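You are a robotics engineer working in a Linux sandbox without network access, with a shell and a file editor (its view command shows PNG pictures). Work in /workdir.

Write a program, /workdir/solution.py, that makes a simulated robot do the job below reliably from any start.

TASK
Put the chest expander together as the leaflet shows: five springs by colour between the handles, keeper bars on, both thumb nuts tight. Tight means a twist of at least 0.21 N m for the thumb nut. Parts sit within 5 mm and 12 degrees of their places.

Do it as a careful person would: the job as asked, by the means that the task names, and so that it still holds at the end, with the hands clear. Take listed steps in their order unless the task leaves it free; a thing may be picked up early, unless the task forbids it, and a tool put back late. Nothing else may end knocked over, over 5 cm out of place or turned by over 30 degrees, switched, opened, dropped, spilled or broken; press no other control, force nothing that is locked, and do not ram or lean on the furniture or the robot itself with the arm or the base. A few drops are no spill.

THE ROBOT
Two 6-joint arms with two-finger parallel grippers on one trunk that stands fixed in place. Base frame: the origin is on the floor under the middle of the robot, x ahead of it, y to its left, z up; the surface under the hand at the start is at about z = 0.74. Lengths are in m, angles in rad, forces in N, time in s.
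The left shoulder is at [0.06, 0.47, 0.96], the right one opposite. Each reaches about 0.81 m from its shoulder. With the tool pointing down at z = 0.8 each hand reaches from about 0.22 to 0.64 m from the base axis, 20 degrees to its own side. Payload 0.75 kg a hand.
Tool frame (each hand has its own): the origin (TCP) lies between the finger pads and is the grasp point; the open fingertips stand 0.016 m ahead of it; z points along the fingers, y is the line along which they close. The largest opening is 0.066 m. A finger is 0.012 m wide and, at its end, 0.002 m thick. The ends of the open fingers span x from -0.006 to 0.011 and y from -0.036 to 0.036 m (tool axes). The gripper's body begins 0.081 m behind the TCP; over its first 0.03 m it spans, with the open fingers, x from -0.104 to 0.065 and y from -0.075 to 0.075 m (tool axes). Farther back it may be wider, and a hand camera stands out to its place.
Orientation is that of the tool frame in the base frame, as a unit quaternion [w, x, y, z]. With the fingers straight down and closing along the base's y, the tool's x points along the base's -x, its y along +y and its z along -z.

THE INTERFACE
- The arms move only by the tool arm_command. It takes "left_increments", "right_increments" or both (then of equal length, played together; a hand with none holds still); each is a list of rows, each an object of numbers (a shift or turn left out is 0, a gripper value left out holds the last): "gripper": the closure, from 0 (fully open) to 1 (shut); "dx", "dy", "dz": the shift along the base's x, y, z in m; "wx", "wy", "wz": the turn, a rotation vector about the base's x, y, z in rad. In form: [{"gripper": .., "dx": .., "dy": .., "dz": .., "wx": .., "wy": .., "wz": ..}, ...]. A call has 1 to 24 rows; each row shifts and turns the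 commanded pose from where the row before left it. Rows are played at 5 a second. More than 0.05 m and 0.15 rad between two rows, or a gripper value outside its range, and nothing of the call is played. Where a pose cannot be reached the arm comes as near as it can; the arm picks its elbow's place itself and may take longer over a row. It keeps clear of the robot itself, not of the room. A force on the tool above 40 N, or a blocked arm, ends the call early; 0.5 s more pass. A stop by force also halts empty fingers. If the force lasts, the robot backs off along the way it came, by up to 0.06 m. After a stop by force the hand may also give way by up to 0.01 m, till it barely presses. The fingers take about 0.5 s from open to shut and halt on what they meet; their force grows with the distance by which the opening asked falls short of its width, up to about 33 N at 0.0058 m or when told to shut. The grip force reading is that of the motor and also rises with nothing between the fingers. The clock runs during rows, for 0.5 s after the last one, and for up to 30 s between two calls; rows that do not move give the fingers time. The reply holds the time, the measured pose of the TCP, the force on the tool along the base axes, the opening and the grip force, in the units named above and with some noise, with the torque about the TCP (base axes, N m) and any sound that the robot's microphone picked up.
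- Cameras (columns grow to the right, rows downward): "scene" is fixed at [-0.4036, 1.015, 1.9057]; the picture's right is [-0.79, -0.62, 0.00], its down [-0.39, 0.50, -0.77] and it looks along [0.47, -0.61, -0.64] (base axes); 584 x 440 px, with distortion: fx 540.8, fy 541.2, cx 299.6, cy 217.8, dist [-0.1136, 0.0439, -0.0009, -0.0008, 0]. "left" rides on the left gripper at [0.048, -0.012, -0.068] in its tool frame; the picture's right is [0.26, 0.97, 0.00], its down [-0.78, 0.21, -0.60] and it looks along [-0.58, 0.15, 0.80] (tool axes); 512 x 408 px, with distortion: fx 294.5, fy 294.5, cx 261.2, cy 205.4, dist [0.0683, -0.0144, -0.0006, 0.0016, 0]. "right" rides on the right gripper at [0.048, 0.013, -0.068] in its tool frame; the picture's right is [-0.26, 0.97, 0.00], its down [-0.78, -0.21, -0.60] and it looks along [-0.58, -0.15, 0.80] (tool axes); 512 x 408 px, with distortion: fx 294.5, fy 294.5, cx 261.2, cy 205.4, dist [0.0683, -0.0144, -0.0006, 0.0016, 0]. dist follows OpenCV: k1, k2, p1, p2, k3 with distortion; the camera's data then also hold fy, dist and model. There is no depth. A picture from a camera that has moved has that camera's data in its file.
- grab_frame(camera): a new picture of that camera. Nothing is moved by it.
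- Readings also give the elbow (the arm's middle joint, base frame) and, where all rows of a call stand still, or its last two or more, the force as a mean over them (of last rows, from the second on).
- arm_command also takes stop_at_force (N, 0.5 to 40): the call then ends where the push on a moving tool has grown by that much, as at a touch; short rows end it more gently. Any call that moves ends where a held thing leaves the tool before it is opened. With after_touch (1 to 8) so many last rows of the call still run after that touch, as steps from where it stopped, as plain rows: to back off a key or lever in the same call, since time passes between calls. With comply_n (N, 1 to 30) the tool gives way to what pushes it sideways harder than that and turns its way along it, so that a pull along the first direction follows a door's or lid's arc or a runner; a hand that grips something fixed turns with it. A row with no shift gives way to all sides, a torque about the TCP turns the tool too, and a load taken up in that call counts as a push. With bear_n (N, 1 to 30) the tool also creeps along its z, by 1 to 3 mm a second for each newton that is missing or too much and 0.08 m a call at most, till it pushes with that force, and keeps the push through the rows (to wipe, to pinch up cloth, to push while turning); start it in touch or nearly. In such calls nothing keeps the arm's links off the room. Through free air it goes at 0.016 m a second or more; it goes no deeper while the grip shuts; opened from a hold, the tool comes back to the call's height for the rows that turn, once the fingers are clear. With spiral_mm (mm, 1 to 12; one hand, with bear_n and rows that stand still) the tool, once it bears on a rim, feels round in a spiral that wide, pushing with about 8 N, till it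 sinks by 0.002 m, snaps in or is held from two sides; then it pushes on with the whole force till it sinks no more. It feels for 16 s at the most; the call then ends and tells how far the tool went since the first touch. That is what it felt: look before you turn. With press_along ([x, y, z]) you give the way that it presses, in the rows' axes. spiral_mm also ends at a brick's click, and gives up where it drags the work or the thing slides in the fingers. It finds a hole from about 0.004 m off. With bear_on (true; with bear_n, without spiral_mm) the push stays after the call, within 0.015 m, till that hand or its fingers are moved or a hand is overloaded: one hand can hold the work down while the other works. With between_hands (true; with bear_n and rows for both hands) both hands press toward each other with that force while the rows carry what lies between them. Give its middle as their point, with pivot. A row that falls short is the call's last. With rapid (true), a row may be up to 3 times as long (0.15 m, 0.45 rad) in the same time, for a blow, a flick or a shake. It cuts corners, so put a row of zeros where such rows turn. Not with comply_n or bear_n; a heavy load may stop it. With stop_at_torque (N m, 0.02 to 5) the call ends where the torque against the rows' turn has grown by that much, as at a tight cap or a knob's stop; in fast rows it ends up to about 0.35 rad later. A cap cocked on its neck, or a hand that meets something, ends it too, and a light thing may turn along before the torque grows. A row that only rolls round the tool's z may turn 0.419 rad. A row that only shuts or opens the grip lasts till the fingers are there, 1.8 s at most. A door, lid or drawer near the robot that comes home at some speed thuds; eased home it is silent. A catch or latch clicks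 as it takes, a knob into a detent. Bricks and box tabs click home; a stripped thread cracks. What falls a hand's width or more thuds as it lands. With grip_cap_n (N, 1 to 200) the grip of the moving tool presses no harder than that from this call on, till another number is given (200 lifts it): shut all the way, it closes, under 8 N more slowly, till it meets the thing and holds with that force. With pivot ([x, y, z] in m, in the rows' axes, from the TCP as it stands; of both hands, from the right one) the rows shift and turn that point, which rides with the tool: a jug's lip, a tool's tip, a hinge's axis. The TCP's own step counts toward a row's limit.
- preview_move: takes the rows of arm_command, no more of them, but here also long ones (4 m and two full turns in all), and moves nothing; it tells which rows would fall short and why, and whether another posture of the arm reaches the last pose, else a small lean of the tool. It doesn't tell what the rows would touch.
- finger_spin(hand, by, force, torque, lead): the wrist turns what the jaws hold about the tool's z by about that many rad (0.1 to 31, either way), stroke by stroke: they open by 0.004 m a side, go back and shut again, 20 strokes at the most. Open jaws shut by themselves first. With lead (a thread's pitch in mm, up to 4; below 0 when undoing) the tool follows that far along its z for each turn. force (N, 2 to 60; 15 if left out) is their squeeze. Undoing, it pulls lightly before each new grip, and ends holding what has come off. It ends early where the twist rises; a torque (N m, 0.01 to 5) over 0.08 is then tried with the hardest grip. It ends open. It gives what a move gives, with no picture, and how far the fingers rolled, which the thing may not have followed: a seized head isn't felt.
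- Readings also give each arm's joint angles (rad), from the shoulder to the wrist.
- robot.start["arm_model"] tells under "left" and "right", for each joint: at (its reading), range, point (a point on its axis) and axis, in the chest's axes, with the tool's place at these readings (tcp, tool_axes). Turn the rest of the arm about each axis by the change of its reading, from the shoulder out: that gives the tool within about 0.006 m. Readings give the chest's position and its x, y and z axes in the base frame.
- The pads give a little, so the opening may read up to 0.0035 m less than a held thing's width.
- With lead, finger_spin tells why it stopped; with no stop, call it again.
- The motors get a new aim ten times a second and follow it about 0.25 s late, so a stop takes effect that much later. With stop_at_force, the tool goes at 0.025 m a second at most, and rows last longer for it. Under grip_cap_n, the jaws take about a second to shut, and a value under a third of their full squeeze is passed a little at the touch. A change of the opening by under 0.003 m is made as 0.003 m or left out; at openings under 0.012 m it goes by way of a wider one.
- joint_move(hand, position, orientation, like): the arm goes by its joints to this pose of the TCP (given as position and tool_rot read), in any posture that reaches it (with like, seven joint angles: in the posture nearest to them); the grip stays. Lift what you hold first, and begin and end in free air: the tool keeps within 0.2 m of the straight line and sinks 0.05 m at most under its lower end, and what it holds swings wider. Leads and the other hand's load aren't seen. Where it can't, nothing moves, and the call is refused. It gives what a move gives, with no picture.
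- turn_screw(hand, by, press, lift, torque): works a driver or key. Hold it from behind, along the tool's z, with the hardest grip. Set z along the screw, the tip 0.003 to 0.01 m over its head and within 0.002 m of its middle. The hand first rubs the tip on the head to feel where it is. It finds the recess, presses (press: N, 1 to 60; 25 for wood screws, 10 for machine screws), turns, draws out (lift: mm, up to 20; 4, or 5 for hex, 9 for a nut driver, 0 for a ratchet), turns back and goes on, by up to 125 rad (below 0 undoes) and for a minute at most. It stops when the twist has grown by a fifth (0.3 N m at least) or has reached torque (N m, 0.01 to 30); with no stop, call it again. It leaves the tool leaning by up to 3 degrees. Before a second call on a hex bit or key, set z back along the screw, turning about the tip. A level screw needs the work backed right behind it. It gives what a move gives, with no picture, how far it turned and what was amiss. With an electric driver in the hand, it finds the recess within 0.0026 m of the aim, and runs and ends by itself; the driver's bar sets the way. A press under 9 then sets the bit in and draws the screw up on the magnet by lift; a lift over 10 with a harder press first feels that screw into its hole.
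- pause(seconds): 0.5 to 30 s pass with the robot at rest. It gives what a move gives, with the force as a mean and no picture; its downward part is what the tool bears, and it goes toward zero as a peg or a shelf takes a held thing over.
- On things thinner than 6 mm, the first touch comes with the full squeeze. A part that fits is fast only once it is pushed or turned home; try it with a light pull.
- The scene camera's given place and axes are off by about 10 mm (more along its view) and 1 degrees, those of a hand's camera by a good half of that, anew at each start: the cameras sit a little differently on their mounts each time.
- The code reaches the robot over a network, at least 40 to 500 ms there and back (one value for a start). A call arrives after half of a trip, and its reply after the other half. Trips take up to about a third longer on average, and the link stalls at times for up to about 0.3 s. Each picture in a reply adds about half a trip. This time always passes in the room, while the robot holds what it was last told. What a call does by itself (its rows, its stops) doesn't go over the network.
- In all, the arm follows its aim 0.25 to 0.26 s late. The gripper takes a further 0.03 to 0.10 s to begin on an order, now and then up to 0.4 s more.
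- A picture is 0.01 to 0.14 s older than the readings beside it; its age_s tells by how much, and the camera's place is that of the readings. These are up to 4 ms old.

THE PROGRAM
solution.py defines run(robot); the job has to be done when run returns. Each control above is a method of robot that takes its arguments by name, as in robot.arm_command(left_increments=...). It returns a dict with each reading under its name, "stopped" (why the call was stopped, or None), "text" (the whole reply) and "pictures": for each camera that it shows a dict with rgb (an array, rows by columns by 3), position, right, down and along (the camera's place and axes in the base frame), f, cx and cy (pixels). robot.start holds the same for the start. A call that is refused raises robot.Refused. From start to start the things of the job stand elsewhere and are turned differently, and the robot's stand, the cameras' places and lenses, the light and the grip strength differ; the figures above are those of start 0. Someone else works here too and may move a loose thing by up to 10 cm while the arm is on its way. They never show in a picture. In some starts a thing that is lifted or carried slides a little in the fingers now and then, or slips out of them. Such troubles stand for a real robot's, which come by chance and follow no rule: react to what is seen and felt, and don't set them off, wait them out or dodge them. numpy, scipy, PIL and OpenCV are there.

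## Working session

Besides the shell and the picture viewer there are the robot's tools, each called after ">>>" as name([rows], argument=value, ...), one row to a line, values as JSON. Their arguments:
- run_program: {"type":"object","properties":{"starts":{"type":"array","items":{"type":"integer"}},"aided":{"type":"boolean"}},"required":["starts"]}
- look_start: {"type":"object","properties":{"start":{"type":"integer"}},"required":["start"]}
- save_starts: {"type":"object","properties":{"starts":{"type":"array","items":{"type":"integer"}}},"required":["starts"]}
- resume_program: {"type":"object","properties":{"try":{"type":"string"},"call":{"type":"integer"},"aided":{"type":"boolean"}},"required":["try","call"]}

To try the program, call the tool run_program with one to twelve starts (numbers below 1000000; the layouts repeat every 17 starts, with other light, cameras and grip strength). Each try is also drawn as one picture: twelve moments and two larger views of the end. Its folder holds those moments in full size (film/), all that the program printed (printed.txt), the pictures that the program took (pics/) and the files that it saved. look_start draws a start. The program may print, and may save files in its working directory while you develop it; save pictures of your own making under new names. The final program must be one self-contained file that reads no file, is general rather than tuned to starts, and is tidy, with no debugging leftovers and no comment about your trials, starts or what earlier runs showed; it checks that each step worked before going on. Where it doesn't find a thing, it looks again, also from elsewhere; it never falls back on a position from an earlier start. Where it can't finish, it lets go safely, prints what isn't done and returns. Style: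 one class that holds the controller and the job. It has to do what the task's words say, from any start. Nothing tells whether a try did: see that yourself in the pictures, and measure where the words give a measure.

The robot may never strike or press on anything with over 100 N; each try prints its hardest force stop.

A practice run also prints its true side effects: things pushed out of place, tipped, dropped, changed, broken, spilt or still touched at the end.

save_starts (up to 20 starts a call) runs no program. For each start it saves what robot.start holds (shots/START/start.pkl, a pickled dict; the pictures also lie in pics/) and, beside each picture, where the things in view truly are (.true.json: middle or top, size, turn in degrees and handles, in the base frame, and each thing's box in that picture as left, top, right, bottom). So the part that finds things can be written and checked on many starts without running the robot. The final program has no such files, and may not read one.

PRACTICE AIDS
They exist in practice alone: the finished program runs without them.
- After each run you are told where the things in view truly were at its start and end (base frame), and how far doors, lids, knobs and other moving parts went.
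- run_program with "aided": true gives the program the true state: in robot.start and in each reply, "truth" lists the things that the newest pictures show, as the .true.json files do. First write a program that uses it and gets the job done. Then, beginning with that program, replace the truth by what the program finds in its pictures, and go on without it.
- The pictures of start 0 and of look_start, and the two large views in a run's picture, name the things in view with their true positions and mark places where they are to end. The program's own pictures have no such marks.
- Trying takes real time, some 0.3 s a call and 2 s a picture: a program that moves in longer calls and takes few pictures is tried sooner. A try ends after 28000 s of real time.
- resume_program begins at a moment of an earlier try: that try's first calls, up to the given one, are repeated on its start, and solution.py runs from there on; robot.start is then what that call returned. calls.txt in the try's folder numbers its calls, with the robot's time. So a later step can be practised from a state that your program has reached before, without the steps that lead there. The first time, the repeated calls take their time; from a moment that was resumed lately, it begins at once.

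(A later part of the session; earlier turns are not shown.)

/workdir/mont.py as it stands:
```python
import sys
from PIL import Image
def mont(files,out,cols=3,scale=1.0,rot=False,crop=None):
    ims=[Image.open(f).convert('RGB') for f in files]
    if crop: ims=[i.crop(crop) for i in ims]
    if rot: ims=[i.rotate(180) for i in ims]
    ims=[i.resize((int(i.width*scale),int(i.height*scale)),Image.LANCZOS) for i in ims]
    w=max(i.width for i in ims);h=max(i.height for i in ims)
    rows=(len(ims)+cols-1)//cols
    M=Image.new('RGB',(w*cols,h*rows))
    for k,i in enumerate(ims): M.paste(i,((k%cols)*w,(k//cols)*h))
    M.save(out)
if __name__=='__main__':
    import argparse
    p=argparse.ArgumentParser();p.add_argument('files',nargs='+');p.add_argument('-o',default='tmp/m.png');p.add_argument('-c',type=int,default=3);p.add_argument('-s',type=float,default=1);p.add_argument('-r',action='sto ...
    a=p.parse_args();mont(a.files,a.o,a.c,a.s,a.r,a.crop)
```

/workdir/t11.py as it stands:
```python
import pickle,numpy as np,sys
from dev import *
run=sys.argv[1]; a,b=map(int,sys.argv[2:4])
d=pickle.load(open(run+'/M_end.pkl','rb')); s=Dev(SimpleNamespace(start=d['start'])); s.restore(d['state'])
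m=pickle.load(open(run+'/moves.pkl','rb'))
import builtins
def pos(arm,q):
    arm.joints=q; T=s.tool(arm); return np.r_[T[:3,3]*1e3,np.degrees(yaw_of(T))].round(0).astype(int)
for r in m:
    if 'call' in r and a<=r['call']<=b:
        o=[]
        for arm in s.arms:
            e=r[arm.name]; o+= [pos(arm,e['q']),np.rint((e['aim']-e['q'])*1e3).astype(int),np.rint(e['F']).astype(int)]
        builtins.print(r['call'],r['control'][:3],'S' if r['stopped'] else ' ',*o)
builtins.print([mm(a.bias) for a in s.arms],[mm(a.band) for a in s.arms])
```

View /workdir/tmp/m.png

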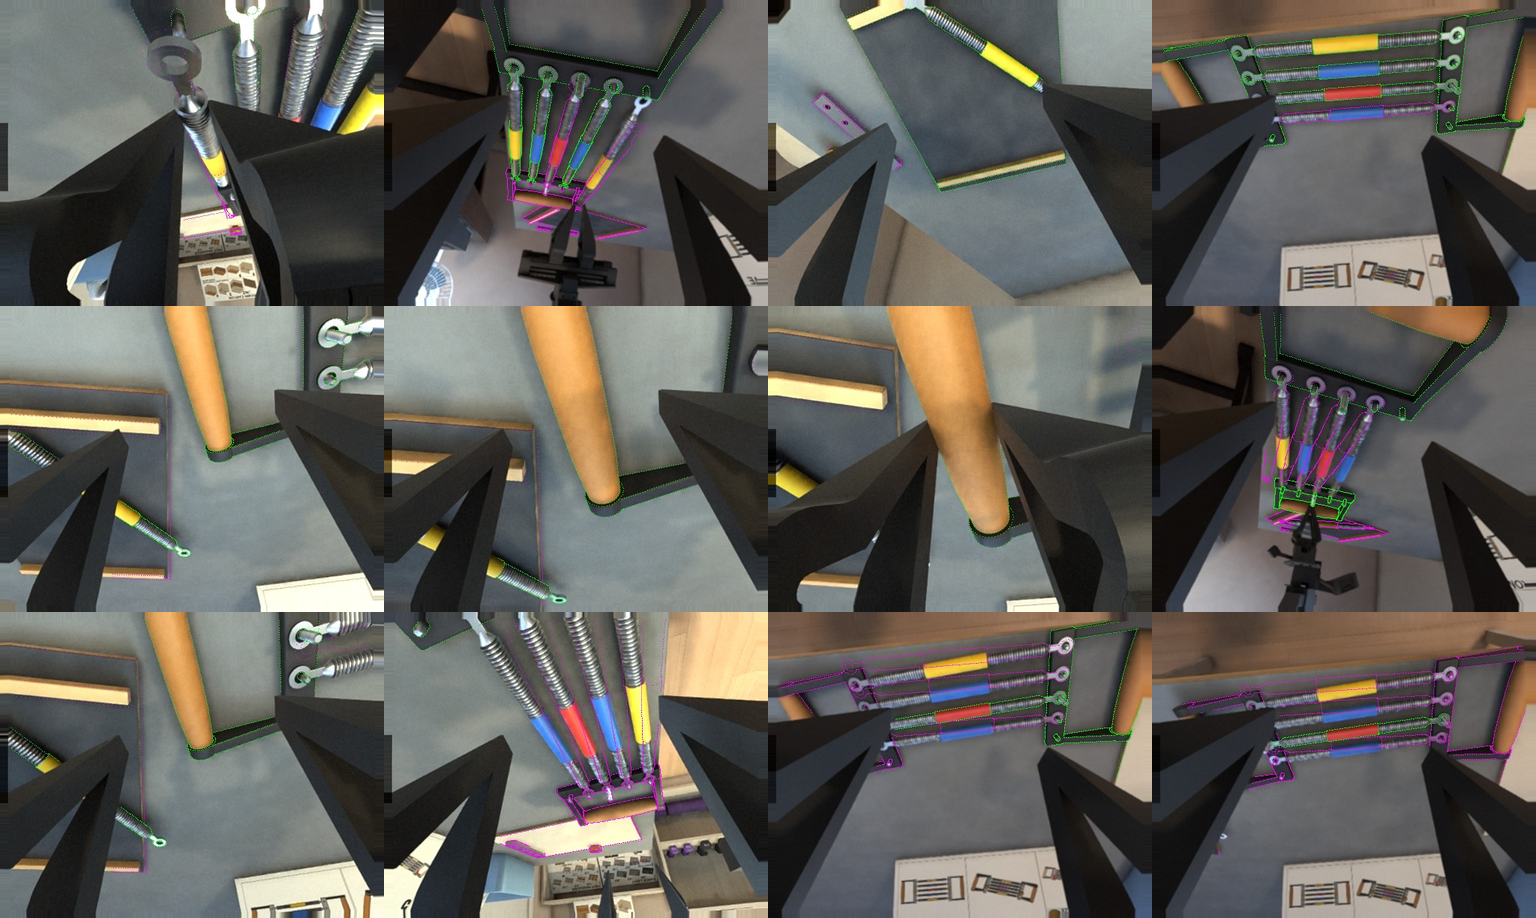

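```bash
cd /workdir; python3 t11.py runs/027_start214 485 500 | cut -c1-150; python3 mont.py runs/027_start214/L0{450,452,494,496}.jpg -c 2 -s 1.4 2>/dev/null || ls runs/027_start214/L04[4-9]*.jpg; sed -n 186,196p runs/027_start214/log.txt | cut -c1-150
```

```text
485 arm   [403 283 861  89] [  2 -19   3   0  -6   0] [ 0  0 -1] [ 453 -204  776  163] [ -2 -22  -8  -1   1   0] [ 0  0 -1]
486 arm   [403 283 861  89] [  2 -19   3   0  -6   0] [0 0 1] [ 453 -203  777  163] [ -2 -22  -6  -5  -2   3] [-4 -3  0]
487 arm   [403 283 861  89] [  2 -19   3   0  -6   0] [0 0 0] [ 454 -203  812  163] [ -2 -37  -6  -9  -5   0] [ 0  0 -7]
488 arm   [403 283 861  89] [  2 -19   3   0  -6   0] [-1  1  0] [ 454 -203  840  163] [ -2 -40  -9  -2  -2  -4] [ 0  0 -6]
489 arm   [403 283 861  89] [  2 -19   3   0  -6   0] [-1  1 -1] [ 457 -123  839 -158] [  -14   269  -496   573   111 -1458] [-9 -8  1]
490 arm   [403 283 861  89] [  2 -19   3   0  -6   0] [0 0 0] [461  -7 836 -96] [  -6    9  -49   48    3 -108] [-13 -11   2]
491 arm   [403 283 861  89] [  2 -19   3   0  -6   0] [0 0 0] [465   0 837 -91] [  3 -17  -5   4  -7  -5] [-13 -12   2]
492 arm   [403 283 861  89] [  2 -19   3   0  -6   0] [1 0 0] [461   4 802 -90] [ 14 -13   3   8 -15  -7] [ 2 -1  3]
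493 pau   [403 283 861  89] [  2 -19   3   0  -6   0] [0 0 0] [461   4 801 -90] [ 14 -15   3   8 -13  -7] [ 1 -1  4]
495 pau   [403 283 861  89] [  2 -19   3   0  -6   0] [-1  0  0] [461   4 801 -90] [ 14 -15   3   8 -13  -7] [ 0 -2  4]
497 arm   [403 283 861  89] [  2 -19   3   0  -6   0] [1 1 1] [458   3 838 -90] [  5 -45 -12   1  -4   7] [ 3  2 -7]
498 arm   [403 283 861  89] [  2 -19   3   0  -6   0] [0 1 1] [ 436 -160  844 -150] [-183 -302  503 -489 -219 1062] [ 9  8 -4]
499 arm S [403 283 861  89] [  2 -19   3   0  -6   0] [0 0 0] [ 422 -272  846  176] [  0 -12  -6   0  -6   0] [-4 -2 -1]
500 arm   [403 283 861  89] [  2 -19   3   0  -6   0] [0 1 0] [ 423 -272  846  176] [  0 -12  -4   0 -10   0] [-2 -2  1]
[array([ -0.8, -21.8,  -8.1,  -5.5,   3. ,   1. ]), array([ 2.8, -7.7, -4.6,  1.8,  2.9, -4.8])] [array([ 6.5, 12.7, 10. ,  3.1,  2.8,  3.9]), array([
runs/027_start214/L0449.jpg
runs/027_start214/L0451.jpg
runs/027_start214/L0457.jpg
runs/027_start214/L0459.jpg
runs/027_start214/L0464.jpg
runs/027_start214/L0466.jpg
runs/027_start214/L0472.jpg
runs/027_start214/L0476.jpg
runs/027_start214/L0479.jpg
runs/027_start214/L0494.jpg
runs/027_start214/L0496.jpg
Next: spring 1 (yellow spring)
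   L433 r ok *ye90/0/1 ye88/0/1 ke91/0/0
   L436 r ok *ye95/0/1 ye90/0/1
442 gripped yellow spring 13.0 [ 0.8  0.   0.9  0.6  0.1 -0. ]
   L449 r ok *ha90/0/1 re86/0/1 bl94/0/1 bl94/0/1 *ye89/0/1
449 held yellow spring 13.0 [-0.7  0.1 -1.7  0.7  0.2 -0.1]
   L451 l ok *ha68/0/0 *ha84/0/0 re74/0/0 bl80/0/0 bl73/0/1 *ye75/0/1
451 over yellow spring [-0.7 -1.2 26.1  1.  -1.2 27.5] [-0.7 -0.  -1.7  0.3  0.2 -0.1]
   L457 r ok *ha93/0/1 re86/0/1 bl89/0/1 bl83/0/0 *ye90/0/1
457 held yellow spring 13.0 [-0.7  0.1 -1.7  0.9  0.2 -0.1]
   L459 l ok *ha68/0/0 *ha84/0/0 re73/0/0 bl78/0/0 bl73/0/0 *ye78/0/2
```

```bash
cd /workdir; python3 mont.py runs/027_start214/L0{449,466,494,496}.jpg -c 2 -s 1.4
```

```text
(no output)
```

View /workdir/tmp/m.png

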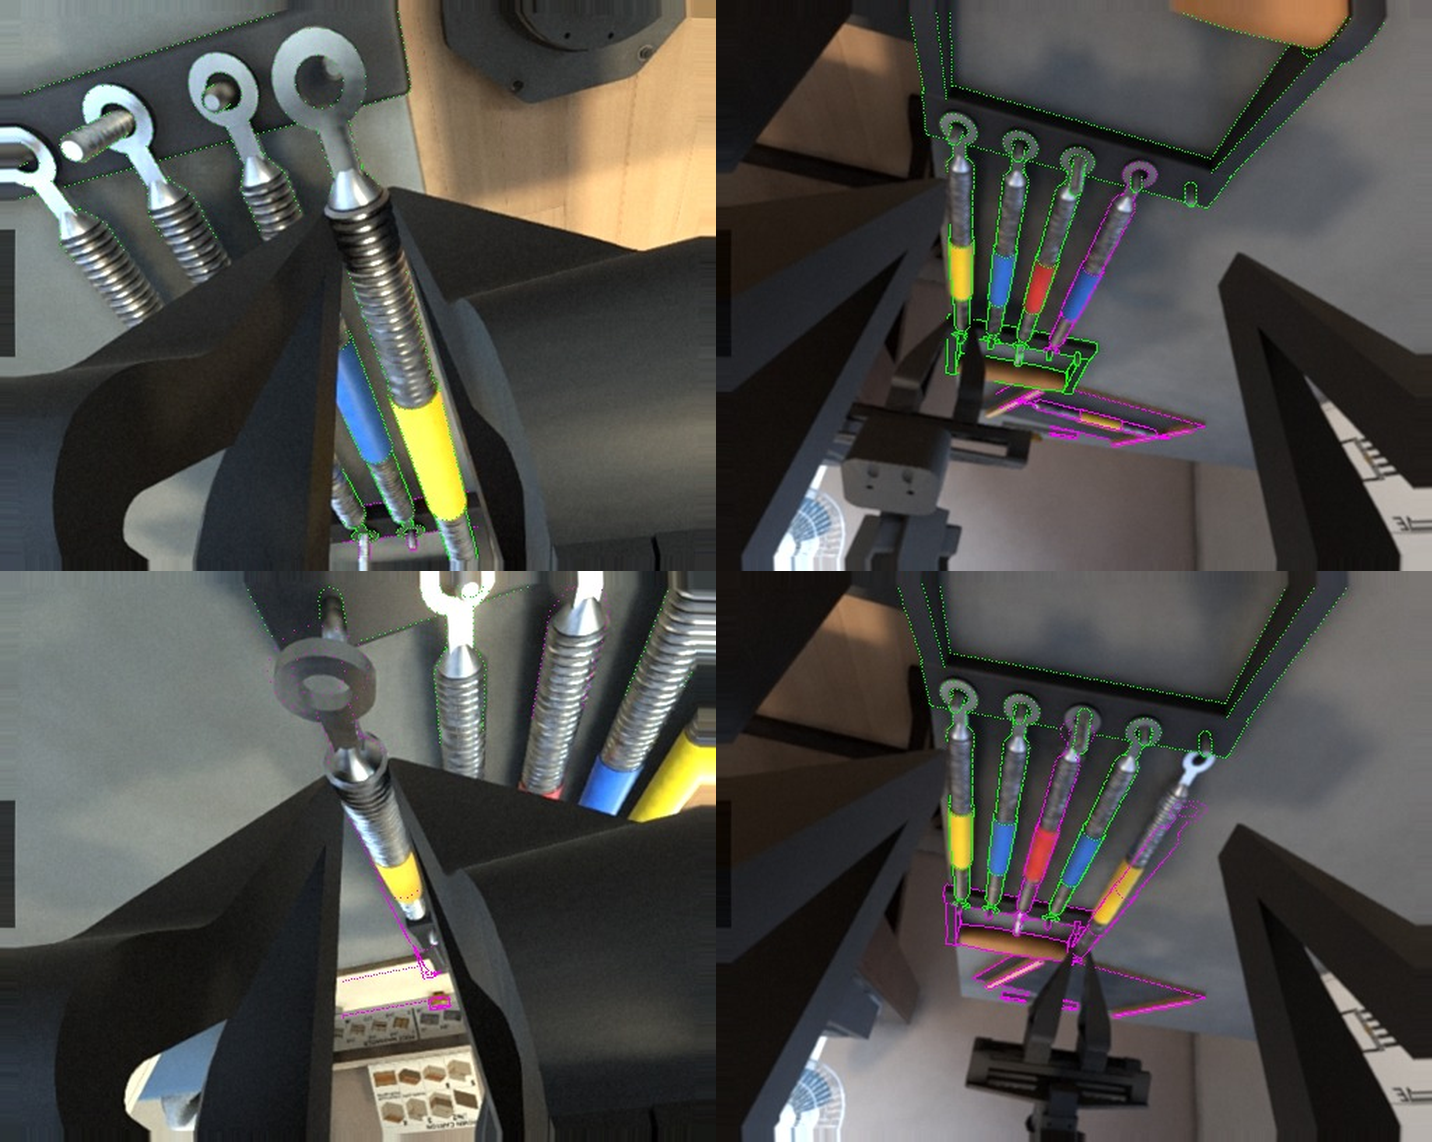

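```bash
cd /workdir; wc -l src/*.py; cat src/a_geom.py
```

```text
   493 src/a_geom.py
   361 src/b_filter.py
   172 src/c_motion.py
    87 src/d_survey.py
   233 src/e_handle.py
   509 src/f_job.py
    11 src/x1.py
     5 src/x10.py
    12 src/x2.py
    17 src/x3.py
     5 src/x4.py
     7 src/x5.py
    38 src/x6.py
    36 src/x7.py
    17 src/x8.py
    20 src/x9.py
    91 src/z_dev.py
  2114 total
"""Assembles the chest expander: two handles, five springs, two keeper bars, two thumb nuts.

The hand cameras fit edge models of the parts. One Kalman filter holds the poses of all parts
together with the errors of both arms, so every picture also calibrates the arm that took it.
Lengths are in metres and angles in radians; the part drawings are in millimetres.
"""
import itertools
from collections import Counter
from functools import partial
from types import SimpleNamespace

import cv2
import numpy as np
from scipy.spatial import ConvexHull
from scipy.spatial.transform import Rotation

TABLE = 0.74                        # height of the table top
BOARD = 0.008                       # thickness of the two boards
JOINTS = [0, 1, 3, 4, 5, 6]         # the readings that belong to real joints
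SENSES = 8                          # edge directions that are told apart
HUES = {"orange": (28, 7), "yellow": (47, 10), "blue": (218, 18), "red": (2, 11)}       # and their spread, in degrees
TINTS = list(HUES) + ["dark", "steel", "pale"]
TIP = np.array([0.004, 0, 0.016])   # the middle between the fingertips in the tool frame
EYES = np.array([(-0.12, 0, 0), (0.12, 0, 0)])          # of a spring
HOLES = np.array([(0, -0.03, 0), (0, 0.03, 0)])         # points that steer a keeper bar
WHOLE = SimpleNamespace(low=np.array([-0.218, -0.072, 0]), high=np.array([0.218, 0.072, 0]))     # the expander
MAP_CORNER, MAP_SIZE, MAP_PITCH = np.array([0.1, -0.9]), (200, 450), 0.004     # the map of the table


# ---------------------------------------------------------------------------------- geometry

def turn(vector):
    return Rotation.from_rotvec(vector).as_matrix()


def frame(position=(0, 0, 0), rotation=(0, 0, 0)):
    """A 4 x 4 pose from a position and a rotation vector or matrix."""
    pose = np.eye(4)
    pose[:3, :3] = rotation if np.ndim(rotation) == 2 else turn(np.array(rotation, float))
    pose[:3, 3] = position
    return pose


def flat(x, y, z, yaw=0.0):
    return frame((x, y, z), (0, 0, yaw))


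def inverse(pose):
    return frame(-pose[:3, :3].T @ pose[:3, 3], pose[:3, :3].T)


def carry(pose, points):
    return np.asarray(points) @ pose[:3, :3].T + pose[:3, 3]


def step(six):
    return frame(six[:3], six[3:])


def twist(pose):
    return np.r_[pose[:3, 3], Rotation.from_matrix(pose[:3, :3]).as_rotvec()]


def adjoint(pose):
    """Carries a small twist (shift, turn) out of the given frame."""
    rotation = pose[:3, :3]
    return np.block([[rotation, np.cross(pose[:3, 3], rotation.T).T], [np.zeros((3, 3)), rotation]])


def yaw_of(pose):
    return np.arctan2(pose[1, 0], pose[0, 0])


def wrap(angle, period=2 * np.pi):
    return (angle + period / 2) % period - period / 2


def spread(*sigmas):
    return np.diag(np.square(sigmas))


# ------------------------------------------------------------------------------- part models

def box(xs, ys, zs, bevel=0.0):
    ranges = np.array([xs, ys, zs], float)
    inner = ranges + [bevel, -bevel]
    return np.array([corner for k in range(3) for corner in itertools.product(
        *[ranges[i] if i == k else inner[i] for i in range(3)])])


def lathe(axis, centre, profile, sides=24):
    """Rings about a coordinate axis, given as (place along it, radius)."""
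    angle = np.arange(sides) * 2 * np.pi / sides
    rings = [np.c_[np.full(sides, at), radius * np.cos(angle), radius * np.sin(angle)] for at, radius in profile]
    return np.roll(np.vstack(rings), axis, axis=1) + centre


def shape(solids, rims=(), tints=(), length=None, spacing=1.5, crease=60, period=np.pi):
    """Samples the edges of convex solids and the rims of holes. Tints are coloured spots on top;
    the period is the turn after which the thing looks alike, 0 for a round one."""
    edges, planes = [], []
    for corners in solids:
        corners = np.unique(corners, axis=0) * 1e-3
        hull = ConvexHull(corners)
        normals = hull.equations[:, :3]
        planes.append(np.unique(hull.equations.round(6), axis=0))
        for i, k in np.argwhere(hull.neighbors > np.arange(len(normals))[:, None]):
            first, second = normals[i], normals[hull.neighbors[i, k]]
            if first @ second < 0.9998:
                edges.append((*corners[np.delete(hull.simplices[i], k)], first, second, first + second,
                              first @ second < np.cos(np.radians(crease))))
    for ring in rims:
        ring, up = ring * 1e-3, np.cross(ring[1] - ring[0], ring[2] - ring[1])
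        edges += [(a, b, up, up, ring.mean(0) - a, True) for a, b in zip(ring, np.roll(ring, 1, axis=0))]
    samples = []
    for a, b, *rest in edges:
        count = max(1, round(np.linalg.norm(b - a) * 1e3 / spacing))
        samples += [(a + (b - a) * (k + 0.5) / count, (b - a) / count, *rest) for k in range(count)]
    points, runs, first, second, outward, sharp = map(np.array, zip(*samples))
    weights = np.ones(len(points))
    if length is not None:
        weights[np.abs(runs[:, length]) < 0.95 * np.linalg.norm(runs, axis=1)] = 2.5
    spots = [(*spot, TINTS.index(tint)) for tint, places in tints for spot in places]
    spots = np.array(spots, float).reshape(-1, 4)
    return SimpleNamespace(points=points, runs=runs, first=first, second=second, outward=outward, sharp=sharp,
                           weights=weights, trust=weights, planes=planes, period=period, angle=0, low=points.min(0),
                           high=points.max(0), spots=spots[:, :3] * 1e-3, tints=spots[:, 3].astype(int))


def handle_shape(barred=False):
    """Origin under the stud, x toward the springs, y along the bar; with or without its keeper bar."""
    solids = [box((-11.6, 11.6), (-71.7, 71.7), (0, 10), 0.8),
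              lathe(1, (-85.15, 0, 13.25), [(-60.9, 10.5), (-35, 12.55), (0, 12.87), (35, 12.55), (60.9, 10.5)]),
              lathe(2, (0, 0, 0), [(10, 2.9), (32, 2.9), (33, 2.1)], 16)]
    if barred:
        solids.append(box((-10, 10), (-70, 70), (12.5, 21.5)))
    else:
        solids += [lathe(2, (0, y, 0), [(10, 2.6), (20.3, 2.6), (21.8, 1.7)], 16) for y in (-56, -28, 28, 56)]
    holes = [lathe(2, (0, y, 0), [(21.5, 3.32)], 16) for y in (-56, -28, 28, 56) if barred]
    for side in (1, -1):
        solids.append(lathe(1, (-85.15, 0, 13.25), [(side * 60.9, 12.73), (side * 71, 12.73)]))
        solids.append(np.array([(x, side * y, z) for y in (61.4, 70.6)
                                for x, z in ((-10.6, 0.5), (-10.6, 9.67), (-77, 22.35), (-77, 1))]))
    dark = [(-7, y, 10.1) for y in range(-60, 61, 20)] + [(x, y, 9 - x / 5) for x in (-30, -60) for y in (-66, 66)]
    steel = [(x, y, 21.5) for x in (-5, 5) for y in range(-42, 43, 28) if barred]
    orange = [(-85, y, 26.2) for y in range(-50, 51, 10)]
    model = shape(solids, holes, [("orange", orange), ("dark", dark), ("steel", steel)], period=2 * np.pi)
    if barred:
        model.trust = np.where((model.points[:, 2] > 0.012) & (model.points[:, 0] > -0.0102), 0.15, 1)     # it has play
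    return model


def spring_shape(colour):
    """Origin in the middle, x along the spring, the eyes level."""
    solids, rims = [lathe(0, (0, 0, 0), [(-35, 7.5), (35, 7.5)])], []
    for end in (1, -1):
        solids += [lathe(0, (0, 0, 0), [(end * 35, 6.43), (end * 96.35, 6.43), (end * 103.4, 2.6)]),
                   lathe(2, (end * 120, 0, 0), [(-1.25, 8), (1.25, 8)]),
                   box(sorted((end * 103.4, end * 112.6)), (-3.1, 3.1), (-1.25, 1.25))]
        rims.append(lathe(2, (end * 120, 0, 0), [(1.25, 4.2)], 16))
    model = shape(solids, rims, [(colour, [(x, 0, 7.5) for x in range(-30, 31, 6)])], length=0)
    x, y, z = np.abs(model.points.T) * 1e3
    model.weights[(x > 35.1) & (x < 103.5)] = 0.15                          # the ribbed coils have no clear outline
    model.weights[(x > 103.5) & (model.points[:, 2] < 1e-3)] = 0            # only the eyes' upper faces stand out
    model.weights[(x > 103.3) & (x < 113) & (y < 3)] = 0                    # no seams where the solids meet
    model.weights[(x > 34.9) & (x < 35.1) & (np.hypot(y, z) < 7)] = 0
    return model


def keeper_shape():
    """Origin under the middle hole, y along the bar."""
    holes = [lathe(2, (0, y, 0), [(9, 3.32)], 16) for y in range(-56, 57, 28)]
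    steel = [(x, y, 9) for x in (-5, 5) for y in range(-42, 43, 28)]
    return shape([box((-10, 10), (-70, 70), (0, 9))], holes, [("steel", steel)], length=1)


def nut_shape(angle):
    """A nut that rests with its top tipped so far toward x. Origin on the ground under the middle of its disc."""
    def rings(profile, sides):
        return lathe(2, (0, 0, -10), profile, sides) @ turn((0, angle, 0)).T

    solids = [rings([(3.5, 7.5), (5, 13.64), (14.8, 13.64)], 36), rings([(0, 7.5), (3.5, 7.5)], 24)]
    middle = np.array([0, 0, -np.vstack(solids)[:, 2].min()])
    holes = [rings([(14.8, 2.96)], 16) + middle, rings([(0, 2.96)], 16)[::-1] + middle]
    face = rings([(14.8, 9) if angle < 1 else (4.2, 10.6) if angle > 2 else (10, 13.64)], 8)
    model = shape([solid + middle for solid in solids], holes, [("yellow", face[face[:, 2] > 0.1] + middle)],
                  period=2 * np.pi * (np.sin(angle) > 0.1))
    model.angle, model.middle = angle, middle[2]
    radius = np.linalg.norm(np.cross(model.points * 1e3 - middle, (np.sin(angle), 0, np.cos(angle))), axis=1)
    model.weights = np.select([radius < 4, radius < 13], [5, 0.3], 1)       # its hole tells which way up it is
    return model


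def board_shape(tint, rails):
    """Origin under the middle, x along the long side."""
    bare = [(x, y, 8) for x in (-80, -40, 0, 40, 80) for y in (-63, -21, 21, 63)]
    if not rails:
        bare = [(x, y, 8) for x in (-138, -70, 0, 70, 138) for y in (-98, 0, 98) if abs(x) > 100 or y]
    solids = [box((-145, 145), (-105, 105), (0, 8))] + [box((x - 6, x + 6), (-99, 99), (7, 18)) for x in rails]
    model = shape(solids, tints=[(tint, bare)], spacing=3)
    model.weights *= np.isin(np.round(model.points[:, 2] * 1e3, 2), (8, 18))        # only the upper edges stand out
    return model


def finger_solids(width):
    """The tapering ends of both fingers in the tool frame."""
    section = [(8.87, 0, 1.7, 16), (-1.12, 0, 1.7, 16), (16.3, 3.83, 18.7, -22), (-28.7, 7.66, 35.7, -60)]
    return [np.array([(x, side * (width * 500 + y), z) for x, *ys, z in section for y in ys]) for side in (1, -1)]


def finger_shape(width):
    """Only the outline that stands out against the background."""
    dark = [(x, side * (width * 500 + y), z) for side in (1, -1) for x, y, z in ((4, 0, 12), (12, 4, 0), (-4, 1, 4))]
    model = shape(finger_solids(width), tints=[("dark", dark)], crease=179)
    x, y, z = model.points.T
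    inner = (x < -0.002) & (np.abs(y) < width / 2 + 0.006) & (z > -0.04)
    model.weights *= (z > -0.016) | inner
    return model


def hand_shape(width):
    """All of a gripper that may hide something."""
    sections = ((-14, 16, 3.5, 19, -19), (-22, 29, 5, 27, -33), (-30, 34, 7, 34, -50), (-40, 34, 9, 42, -80))
    roots = [np.array([(x, side * (width * 500 + y), z) for *xy, z in sections for x in xy[:2] for y in xy[2:]])
             for side in (1, -1)]
    return shape(finger_solids(width) + roots + [box((-104, 65), (-75, 75), (-200, -81))], spacing=50)


def hidden(model, eye, points, grow=-1.5e-4):
    """Which points the model hides from the eye; all in the model's frame."""
    hit = np.zeros(len(points), bool)
    for planes in model.planes:
        room = grow - planes[:, :3] @ eye - planes[:, 3]
        rate = (points - eye) @ planes[:, :3].T
        share = room / np.where(np.abs(rate) < 1e-12, 1e-12, rate)
        hit |= np.where(rate < 0, share, 0).max(1) < np.minimum(np.where(rate >= 0, share, 1).min(1), 1)
    return hit


def outline(model, eye):
    """The samples on the silhouette and on the creases that face the eye."""
    sight = eye - model.points
    first, second = (model.first * sight).sum(1) > 0, (model.second * sight).sum(1) > 0
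    return np.flatnonzero(((first != second) | (first & model.sharp)) & (model.weights > 0))


# ---------------------------------------------------------------------------------- pictures

def white_balance(image):
    """The gain for each colour that makes the picture's greyish parts, mostly the table, a middle grey."""
    value = image.max(2)
    grey = (np.ptp(image, axis=2) < 0.3 * value) & (value > 0.45 * np.percentile(value, 70))
    return 125 / np.median(image[grey], axis=0)


def prepare(image, valid, gains):
    """The gradients of a balanced picture and its cues: one map for each edge direction and each tint."""
    smooth = cv2.GaussianBlur(image, (0, 0), 0.7)
    gx, gy = cv2.Scharr(smooth, -1, 1, 0) / 32, cv2.Scharr(smooth, -1, 0, 1) / 32
    xx, xy, yy = (np.einsum("ijk,ijk->ij", a, b) for a, b in ((gx, gx), (gx, gy), (gy, gy)))
    energy = xx + yy + 1e-6
    grain = float(np.sqrt(np.median(energy[valid]))) if valid.any() else 1.0
    strength = energy / (energy + (5 + 2 * grain) ** 2)
    cos, sin = (xx - yy) / energy, 2 * xy / energy
    cues = [strength * np.maximum(cos * float(np.cos(a)) + sin * float(np.sin(a)), 0) ** 2
            for a in np.arange(SENSES) * 2 * np.pi / SENSES]
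    hue, saturation, value = cv2.split(cv2.cvtColor(smooth.clip(0) / 255, cv2.COLOR_RGB2HSV))
    glare = np.clip(((smooth / gains).max(2) - 242) / 10, 0, 1)             # overexposure shifts and pales a colour
    vivid = np.clip((saturation - 0.38) / 0.1 + glare, 0, 1) * np.clip((value - 0.08) / 0.1, 0, 1)
    cues += [vivid * np.exp(-0.5 * (wrap(hue - middle, 360) / (width * (1 + glare))) ** 2) for middle, width in HUES.values()]
    cues += [np.clip(margin / 0.1, 0, 1) for margin in (
        0.47 - value, np.minimum(value - 0.25, 0.5 - saturation), np.minimum(value - 0.48, 0.45 - saturation))]
    return SimpleNamespace(image=image, valid=valid, gx=gx, gy=gy, grain=grain, cues=np.array(cues), blurred={})


def blurred_cues(view, sigma):
    """The cues, widened so that a near miss still scores; what is out of sight counts little."""
    if sigma not in view.blurred:
        maps = np.array([cv2.GaussianBlur(cue, (0, 0), sigma) for cue in view.cues * view.valid])
        maps[:SENSES] = np.minimum(maps[:SENSES] * max(1.0, 0.7 * sigma), 1)
        maps[:, ~view.valid] = 0.25
        view.blurred[sigma] = maps
    return view.blurred[sigma]


def project(view, points):
    return points[..., :2] / np.maximum(points[..., 2:], 1e-3) * view.lens[0, 0] + view.lens[:2, 2]


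def pixels(view, points):
    """Rows and columns of points in the camera's frame, kept within the picture."""
    places = np.rint(project(view, points)).astype(int).clip(0, np.array(view.valid.shape[::-1]) - 1)
    return places[..., 1], places[..., 0]


def image_edges(view, model, pose, chosen):
    """Camera points, pixel places, pixel normals and pixel lengths of the chosen samples."""
    points = carry(pose, model.points[chosen])
    places = project(view, points)
    runs = project(view, points + model.runs[chosen] @ pose[:3, :3].T) - places
    lengths = np.linalg.norm(runs, axis=1) + 1e-9
    return points, places, np.c_[-runs[:, 1], runs[:, 0]] / lengths[:, None], lengths


def sense_of(normals):
    return np.rint(np.arctan2(normals[:, 1], normals[:, 0]) / np.pi * SENSES).astype(int) % SENSES


def edge_rates(view, pose, points, normals):
    """Pixels that each edge moves along its normal for a small twist of the model."""
    depth = points[:, 2]
    rates = np.c_[normals, -(normals * points[:, :2]).sum(1) / depth] * (view.lens[0, 0] / depth)[:, None]
    rates = rates @ pose[:3, :3]
    return np.c_[rates, np.cross(carry(inverse(pose), points), rates)]


def nearest_edges(view, places, normals, reach):
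    """Offset and strength of the likeliest edge along each normal."""
    along = np.arange(-reach - 1, reach + 1.01, 0.5)
    grid = (places[:, None] + along[None, :, None] * normals[:, None]).astype(np.float32)
    gx, gy = (cv2.remap(g, grid[..., 0], grid[..., 1], cv2.INTER_CUBIC) for g in (view.gx, view.gy))
    nx, ny = normals.T[:, :, None, None]
    across, aside = np.linalg.norm(gx * nx + gy * ny, axis=2), np.linalg.norm(gy * nx - gx * ny, axis=2)
    before, here, after = across[:, :-2], across[:, 1:-1], across[:, 2:]
    peak = (here >= before) & (here > after) & (here > 1.5 * aside[:, 1:-1]) & (here > 1 + 1.5 * view.grain)
    offsets = along[1:-1] + 0.25 * (before - after) / np.minimum(before - 2 * here + after, -1e-6)
    strengths = peak * here / (here + 8)
    best = (strengths * np.exp(-0.5 * np.minimum(offsets / (0.6 * reach), 30) ** 2)).argmax(1)
    rows = np.arange(len(places))
    return np.where(peak[rows, best], offsets[rows, best], 0), strengths[rows, best]


def search(view, model, pose, doubt, chosen, spots, random):
    """The pose near the expected one that best matches the cues, by sampling ever more narrowly."""
    points, _, normals, lengths = image_edges(view, model, pose, chosen)
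    rates = edge_rates(view, pose, points, normals)
    blur = np.sqrt(np.mean(((rates @ doubt) * rates).sum(1)))
    if blur < 0.8:
        return pose
    share = lengths * model.weights[chosen]
    picked = np.searchsorted(np.cumsum(share) / share.sum(), (np.arange(120) + 0.5) / 120)
    probes = np.vstack([model.points[chosen[picked]], model.spots[spots]]).astype(np.float32)
    layers = np.r_[sense_of(normals[picked]), SENSES + model.tints[spots]]
    weights = np.r_[np.full(120, 1 / 120), np.full(len(spots), 0.4 / max(len(model.spots), 1))]
    values, axes = np.linalg.eigh(doubt)
    root = axes * np.sqrt(values.clip(0))
    count = int(np.clip(150 * blur, 300, 2500))
    best, scale = np.zeros((1, 6)), 1.2
    while blur * scale > 0.6:
        tries = np.vstack([best, best[random.integers(len(best), size=count)] + scale * random.normal(size=(count, 6))])
        moves = tries @ root.T
        rotations = (pose[:3, :3] @ turn(moves[:, 3:])).astype(np.float32)
        moved = probes @ rotations.transpose(0, 2, 1) + carry(pose, moves[:, :3]).astype(np.float32)[:, None]
        cues = blurred_cues(view, 1 if blur * scale < 4 else 2.5 if blur * scale < 12 else 5)
        scores = cues[(layers, *pixels(view, moved))] @ weights - 0.004 * np.square(tries).sum(1)
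        best, scale = tries[np.argsort(-scores)[:max(6, count // 40)]], scale * 0.6
    return pose @ step(root @ best[0])


def refine(view, model, pose, expected, doubt, chosen):
    """Fits the samples to the nearest edges. Gives the pose, what the picture tells of it, and the support."""
    prior = np.zeros((7, 7))
    prior[:6, :6], prior[6, 6] = np.linalg.inv(doubt + 1e-12 * np.eye(6)), 1 / 0.3 ** 2
    swell = 0.0
    for reach in (4, 3, 3, 2, 2, 1.5, 1.5):
        points, places, normals, lengths = image_edges(view, model, pose, chosen)
        rates = edge_rates(view, pose, points, normals)
        rates = np.c_[rates, np.sign((rates[:, :3] * model.outward[chosen]).sum(1))]
        offsets, strengths = nearest_edges(view, places + swell * rates[:, 6:] * normals, normals, reach)
        weights = strengths * np.minimum(lengths / 3, 1) * np.minimum(model.trust[chosen], 1)
        weights /= (1 + (offsets / (0.5 * reach)) ** 2) ** 2 * 0.5 ** 2
        info, pull = rates.T @ (rates * weights[:, None]), rates.T @ (weights * offsets)
        change = np.linalg.solve(info + prior, pull + prior @ np.r_[twist(inverse(pose) @ expected), -swell])
        pose, swell, pull = pose @ step(change[:6]), swell + change[6], pull - info @ change
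    # All outlines may look a little too wide or too narrow; that freedom is taken out of the result.
    link = info[:6, 6] / (info[6, 6] + prior[6, 6])
    pull = pull[:6] - link * (pull[6] - prior[6, 6] * swell)
    info = info[:6, :6] - np.outer(link, info[6, :6])
    middle = np.average(points, axis=0, weights=lengths)
    lever = adjoint(frame(carry(inverse(pose), middle)))
    floor = lever @ spread(*[1e-4 + 5e-4 * middle[2]] * 3, *[0.002] * 3) @ lever.T
    soften = np.linalg.inv(np.eye(6) + info @ floor)
    near = np.maximum(1.0, 3.5e-4 * view.lens[0, 0] / points[:, 2])
    matched = (strengths > 0) & (np.abs(offsets) < near)
    likeness, trusted = (np.average(matched, weights=lengths * w[chosen]) for w in (model.weights, model.trust))
    return SimpleNamespace(pose=pose, info=soften @ info, pull=soften @ pull, likeness=likeness, support=max(likeness, trusted))


def from_above(view, camera, height, corner, size, pitch):
    """The picture as a map of a level plane: columns along x and rows along y from the corner."""
    plane = inverse(camera) @ np.array([[pitch, 0, corner[0]], [0, pitch, corner[1]], [0, 0, height], [0, 0, 1]])
    warp = dict(M=view.lens @ plane[:3], dsize=size, flags=cv2.INTER_LINEAR | cv2.WARP_INVERSE_MAP)
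    ahead = np.add.outer(np.arange(size[1]) * plane[2, 1], np.arange(size[0]) * plane[2, 0]) + plane[2, 2] > 0.02
    return cv2.warpPerspective(view.image, borderMode=cv2.BORDER_REPLICATE, **warp), \
        (cv2.warpPerspective(view.valid.astype(np.float32), **warp) > 0.99) & ahead


def match(cues, model, pitch):
    """Best score and heading of the model's top view at every place of a map of cues."""
    chosen = outline(model, np.array([1e-3, 1e-3, 10.0]))
    chosen = chosen[~hidden(model, np.array([1e-3, 1e-3, 10.0]), model.points[chosen])]
    share = np.linalg.norm(model.runs[chosen, :2], axis=1) * model.weights[chosen]
    chosen = chosen[np.searchsorted(np.cumsum(share) / share.sum(), (np.arange(60) + 0.5) / 60)]
    probes = np.vstack([model.points[chosen], model.spots])
    weights = np.r_[np.full(60, 1 / 60), np.full(len(model.spots), 0.6 / len(model.spots))].astype(np.float32)
    pad = int(np.linalg.norm(probes, axis=1).max() / pitch) + 2
    rows, columns = cues.shape[1:]
    padded = np.pad(cues, ((0, 0), (pad, pad), (pad, pad)), constant_values=0.25)
    best, heading = np.zeros((2, rows, columns), np.float32)
    for yaw in np.arange(0, max(model.period, 0.01), np.radians(4)):
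        rotation = turn((0, 0, yaw))
        runs = model.runs[chosen] @ rotation.T
        layers = np.r_[sense_of(np.c_[-runs[:, 1], runs[:, 0]]), SENSES + model.tints]
        total = np.zeros((rows, columns), np.float32)
        for layer, weight, (x, y, _) in zip(layers, weights, np.rint(probes @ rotation.T / pitch).astype(int) + pad):
            total += weight * padded[layer, y:y + rows, x:x + columns]
        heading[total > best] = yaw
        best = np.maximum(best, total)
    return best, heading


# -------------------------------------------------------------------------------- kinematics

def chain(arm, joints):
    """The tool's pose at these joint angles, and the twist that each joint gives it."""
    pose, pivots, axes = np.eye(4), [], []
    for point, axis, rotation in zip(arm.points, arm.axes, turn(arm.axes * (joints - arm.zero)[:, None])):
        pivots.append(carry(pose, point))
        axes.append(pose[:3, :3] @ axis)
        pose = pose @ frame(point - rotation @ point, rotation)
    return pose @ arm.home, np.hstack([np.cross(pivots, axes), axes]).T


def solve(arm, goal, joints):
    """The joint angles near the given ones that put the tool at the goal, or None."""
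    for _ in range(40):
        pose, twists = chain(arm, joints)
        gap, rates = twist(inverse(pose) @ goal), adjoint(inverse(pose)) @ twists
        if np.abs(gap).max() < 1e-5:
            return joints
        change = np.linalg.solve(rates.T @ rates + 1e-6 * np.eye(6), rates.T @ gap)
        joints = joints + change * min(1, 0.4 / np.abs(change).max())
        joints[2] = max(joints[2], 0.25)
    return None


def downward(position, yaw, tilt=0.0, lean=0.0):
    """A tool pose with the fingers down and its x along the heading. They tilt toward its -x and lean sideways."""
    return flat(*position, yaw) @ frame(rotation=(np.pi + lean, 0, 0)) @ frame(rotation=(0, -tilt, 0))


def strain(arm, poses):
    """A quick measure of how hard these tool poses are for an arm, there and somewhat higher; infinite if too hard."""
    wrist = poses[..., :3, 3] - 0.2 * poses[..., :3, 2] - arm.points[1] - arm.shift
    radius = np.hypot(wrist[..., 0], wrist[..., 1])
    stretch = np.hypot(radius, np.maximum(np.abs(wrist[..., 2]), np.abs(wrist[..., 2] + 0.08)))
    roll = np.abs(wrap(np.arctan2(poses[..., 1, 0], poses[..., 0, 0]) - np.arctan2(wrist[..., 1], wrist[..., 0]) + np.pi))
    cost = np.maximum(stretch - 0.56, 0) * 8 + np.maximum(0.3 - radius, 0) * 5 + 0.02 * roll ** 2
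    return np.where((stretch < 0.596) & (radius > 0.2) & (roll < 2.75), cost, np.inf)


def holds(places, leans=(0,), tilts=(0, 0.17, 0.32, 0.45, -0.17, -0.32)):
    """Tool poses in a part's frame. A place is (middle of the fingertips, heading, width, cost, is it round)."""
    found = []
    for place, tilt, lean in itertools.product(places, tilts, leans):
        tip, yaw, width, cost, is_round = place
        tip = np.array(tip) * 1e-3 + (0, 0, 0.004 * abs(tilt) + 0.002 * abs(lean))
        found.append(SimpleNamespace(pose=downward(tip, yaw, tilt, lean) @ frame(-TIP), width=width * 1e-3,
                                     tilt=tilt, lean=lean, round=is_round,
                                     cost=cost + abs(tilt) * (1.5 if tilt < 0 else 1) + 4 * abs(lean)))
    return found


def inside(model, points, grow):
    return any(((points @ planes[:, :3].T + planes[:, 3]).max(1) < grow).any() for planes in model.planes)


def raised(pose, height):
    return frame((0, 0, height)) @ pose


class Expander:
    """The controller and the job."""

    PLAY = np.array([1.2, 1.2, 1.5, 2.0, 2.0, 2.5]) * 1e-3     # slack between a motor and its link
    BAND = np.array([5, 13, 9.5, 3, 2, 3]) * 1e-3              # first guess of how far each joint trails its aim
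    SAG = np.array([0, -12, -6, 0, -6, 0]) * 1e-3               # and of how far it hangs off its aim
    OPEN = 0.066
    NUT = np.array([0.0025, 0, 0.021])                          # the foot of a nut that is turned, in the tool frame
    TWIST = 0.21                                                # N m that make a nut tight
    SPARE = 0.002                                               # the skew that tightening the second nut takes back
    CLEAR = TABLE + 0.1                                         # the TCP's least height on the way
```

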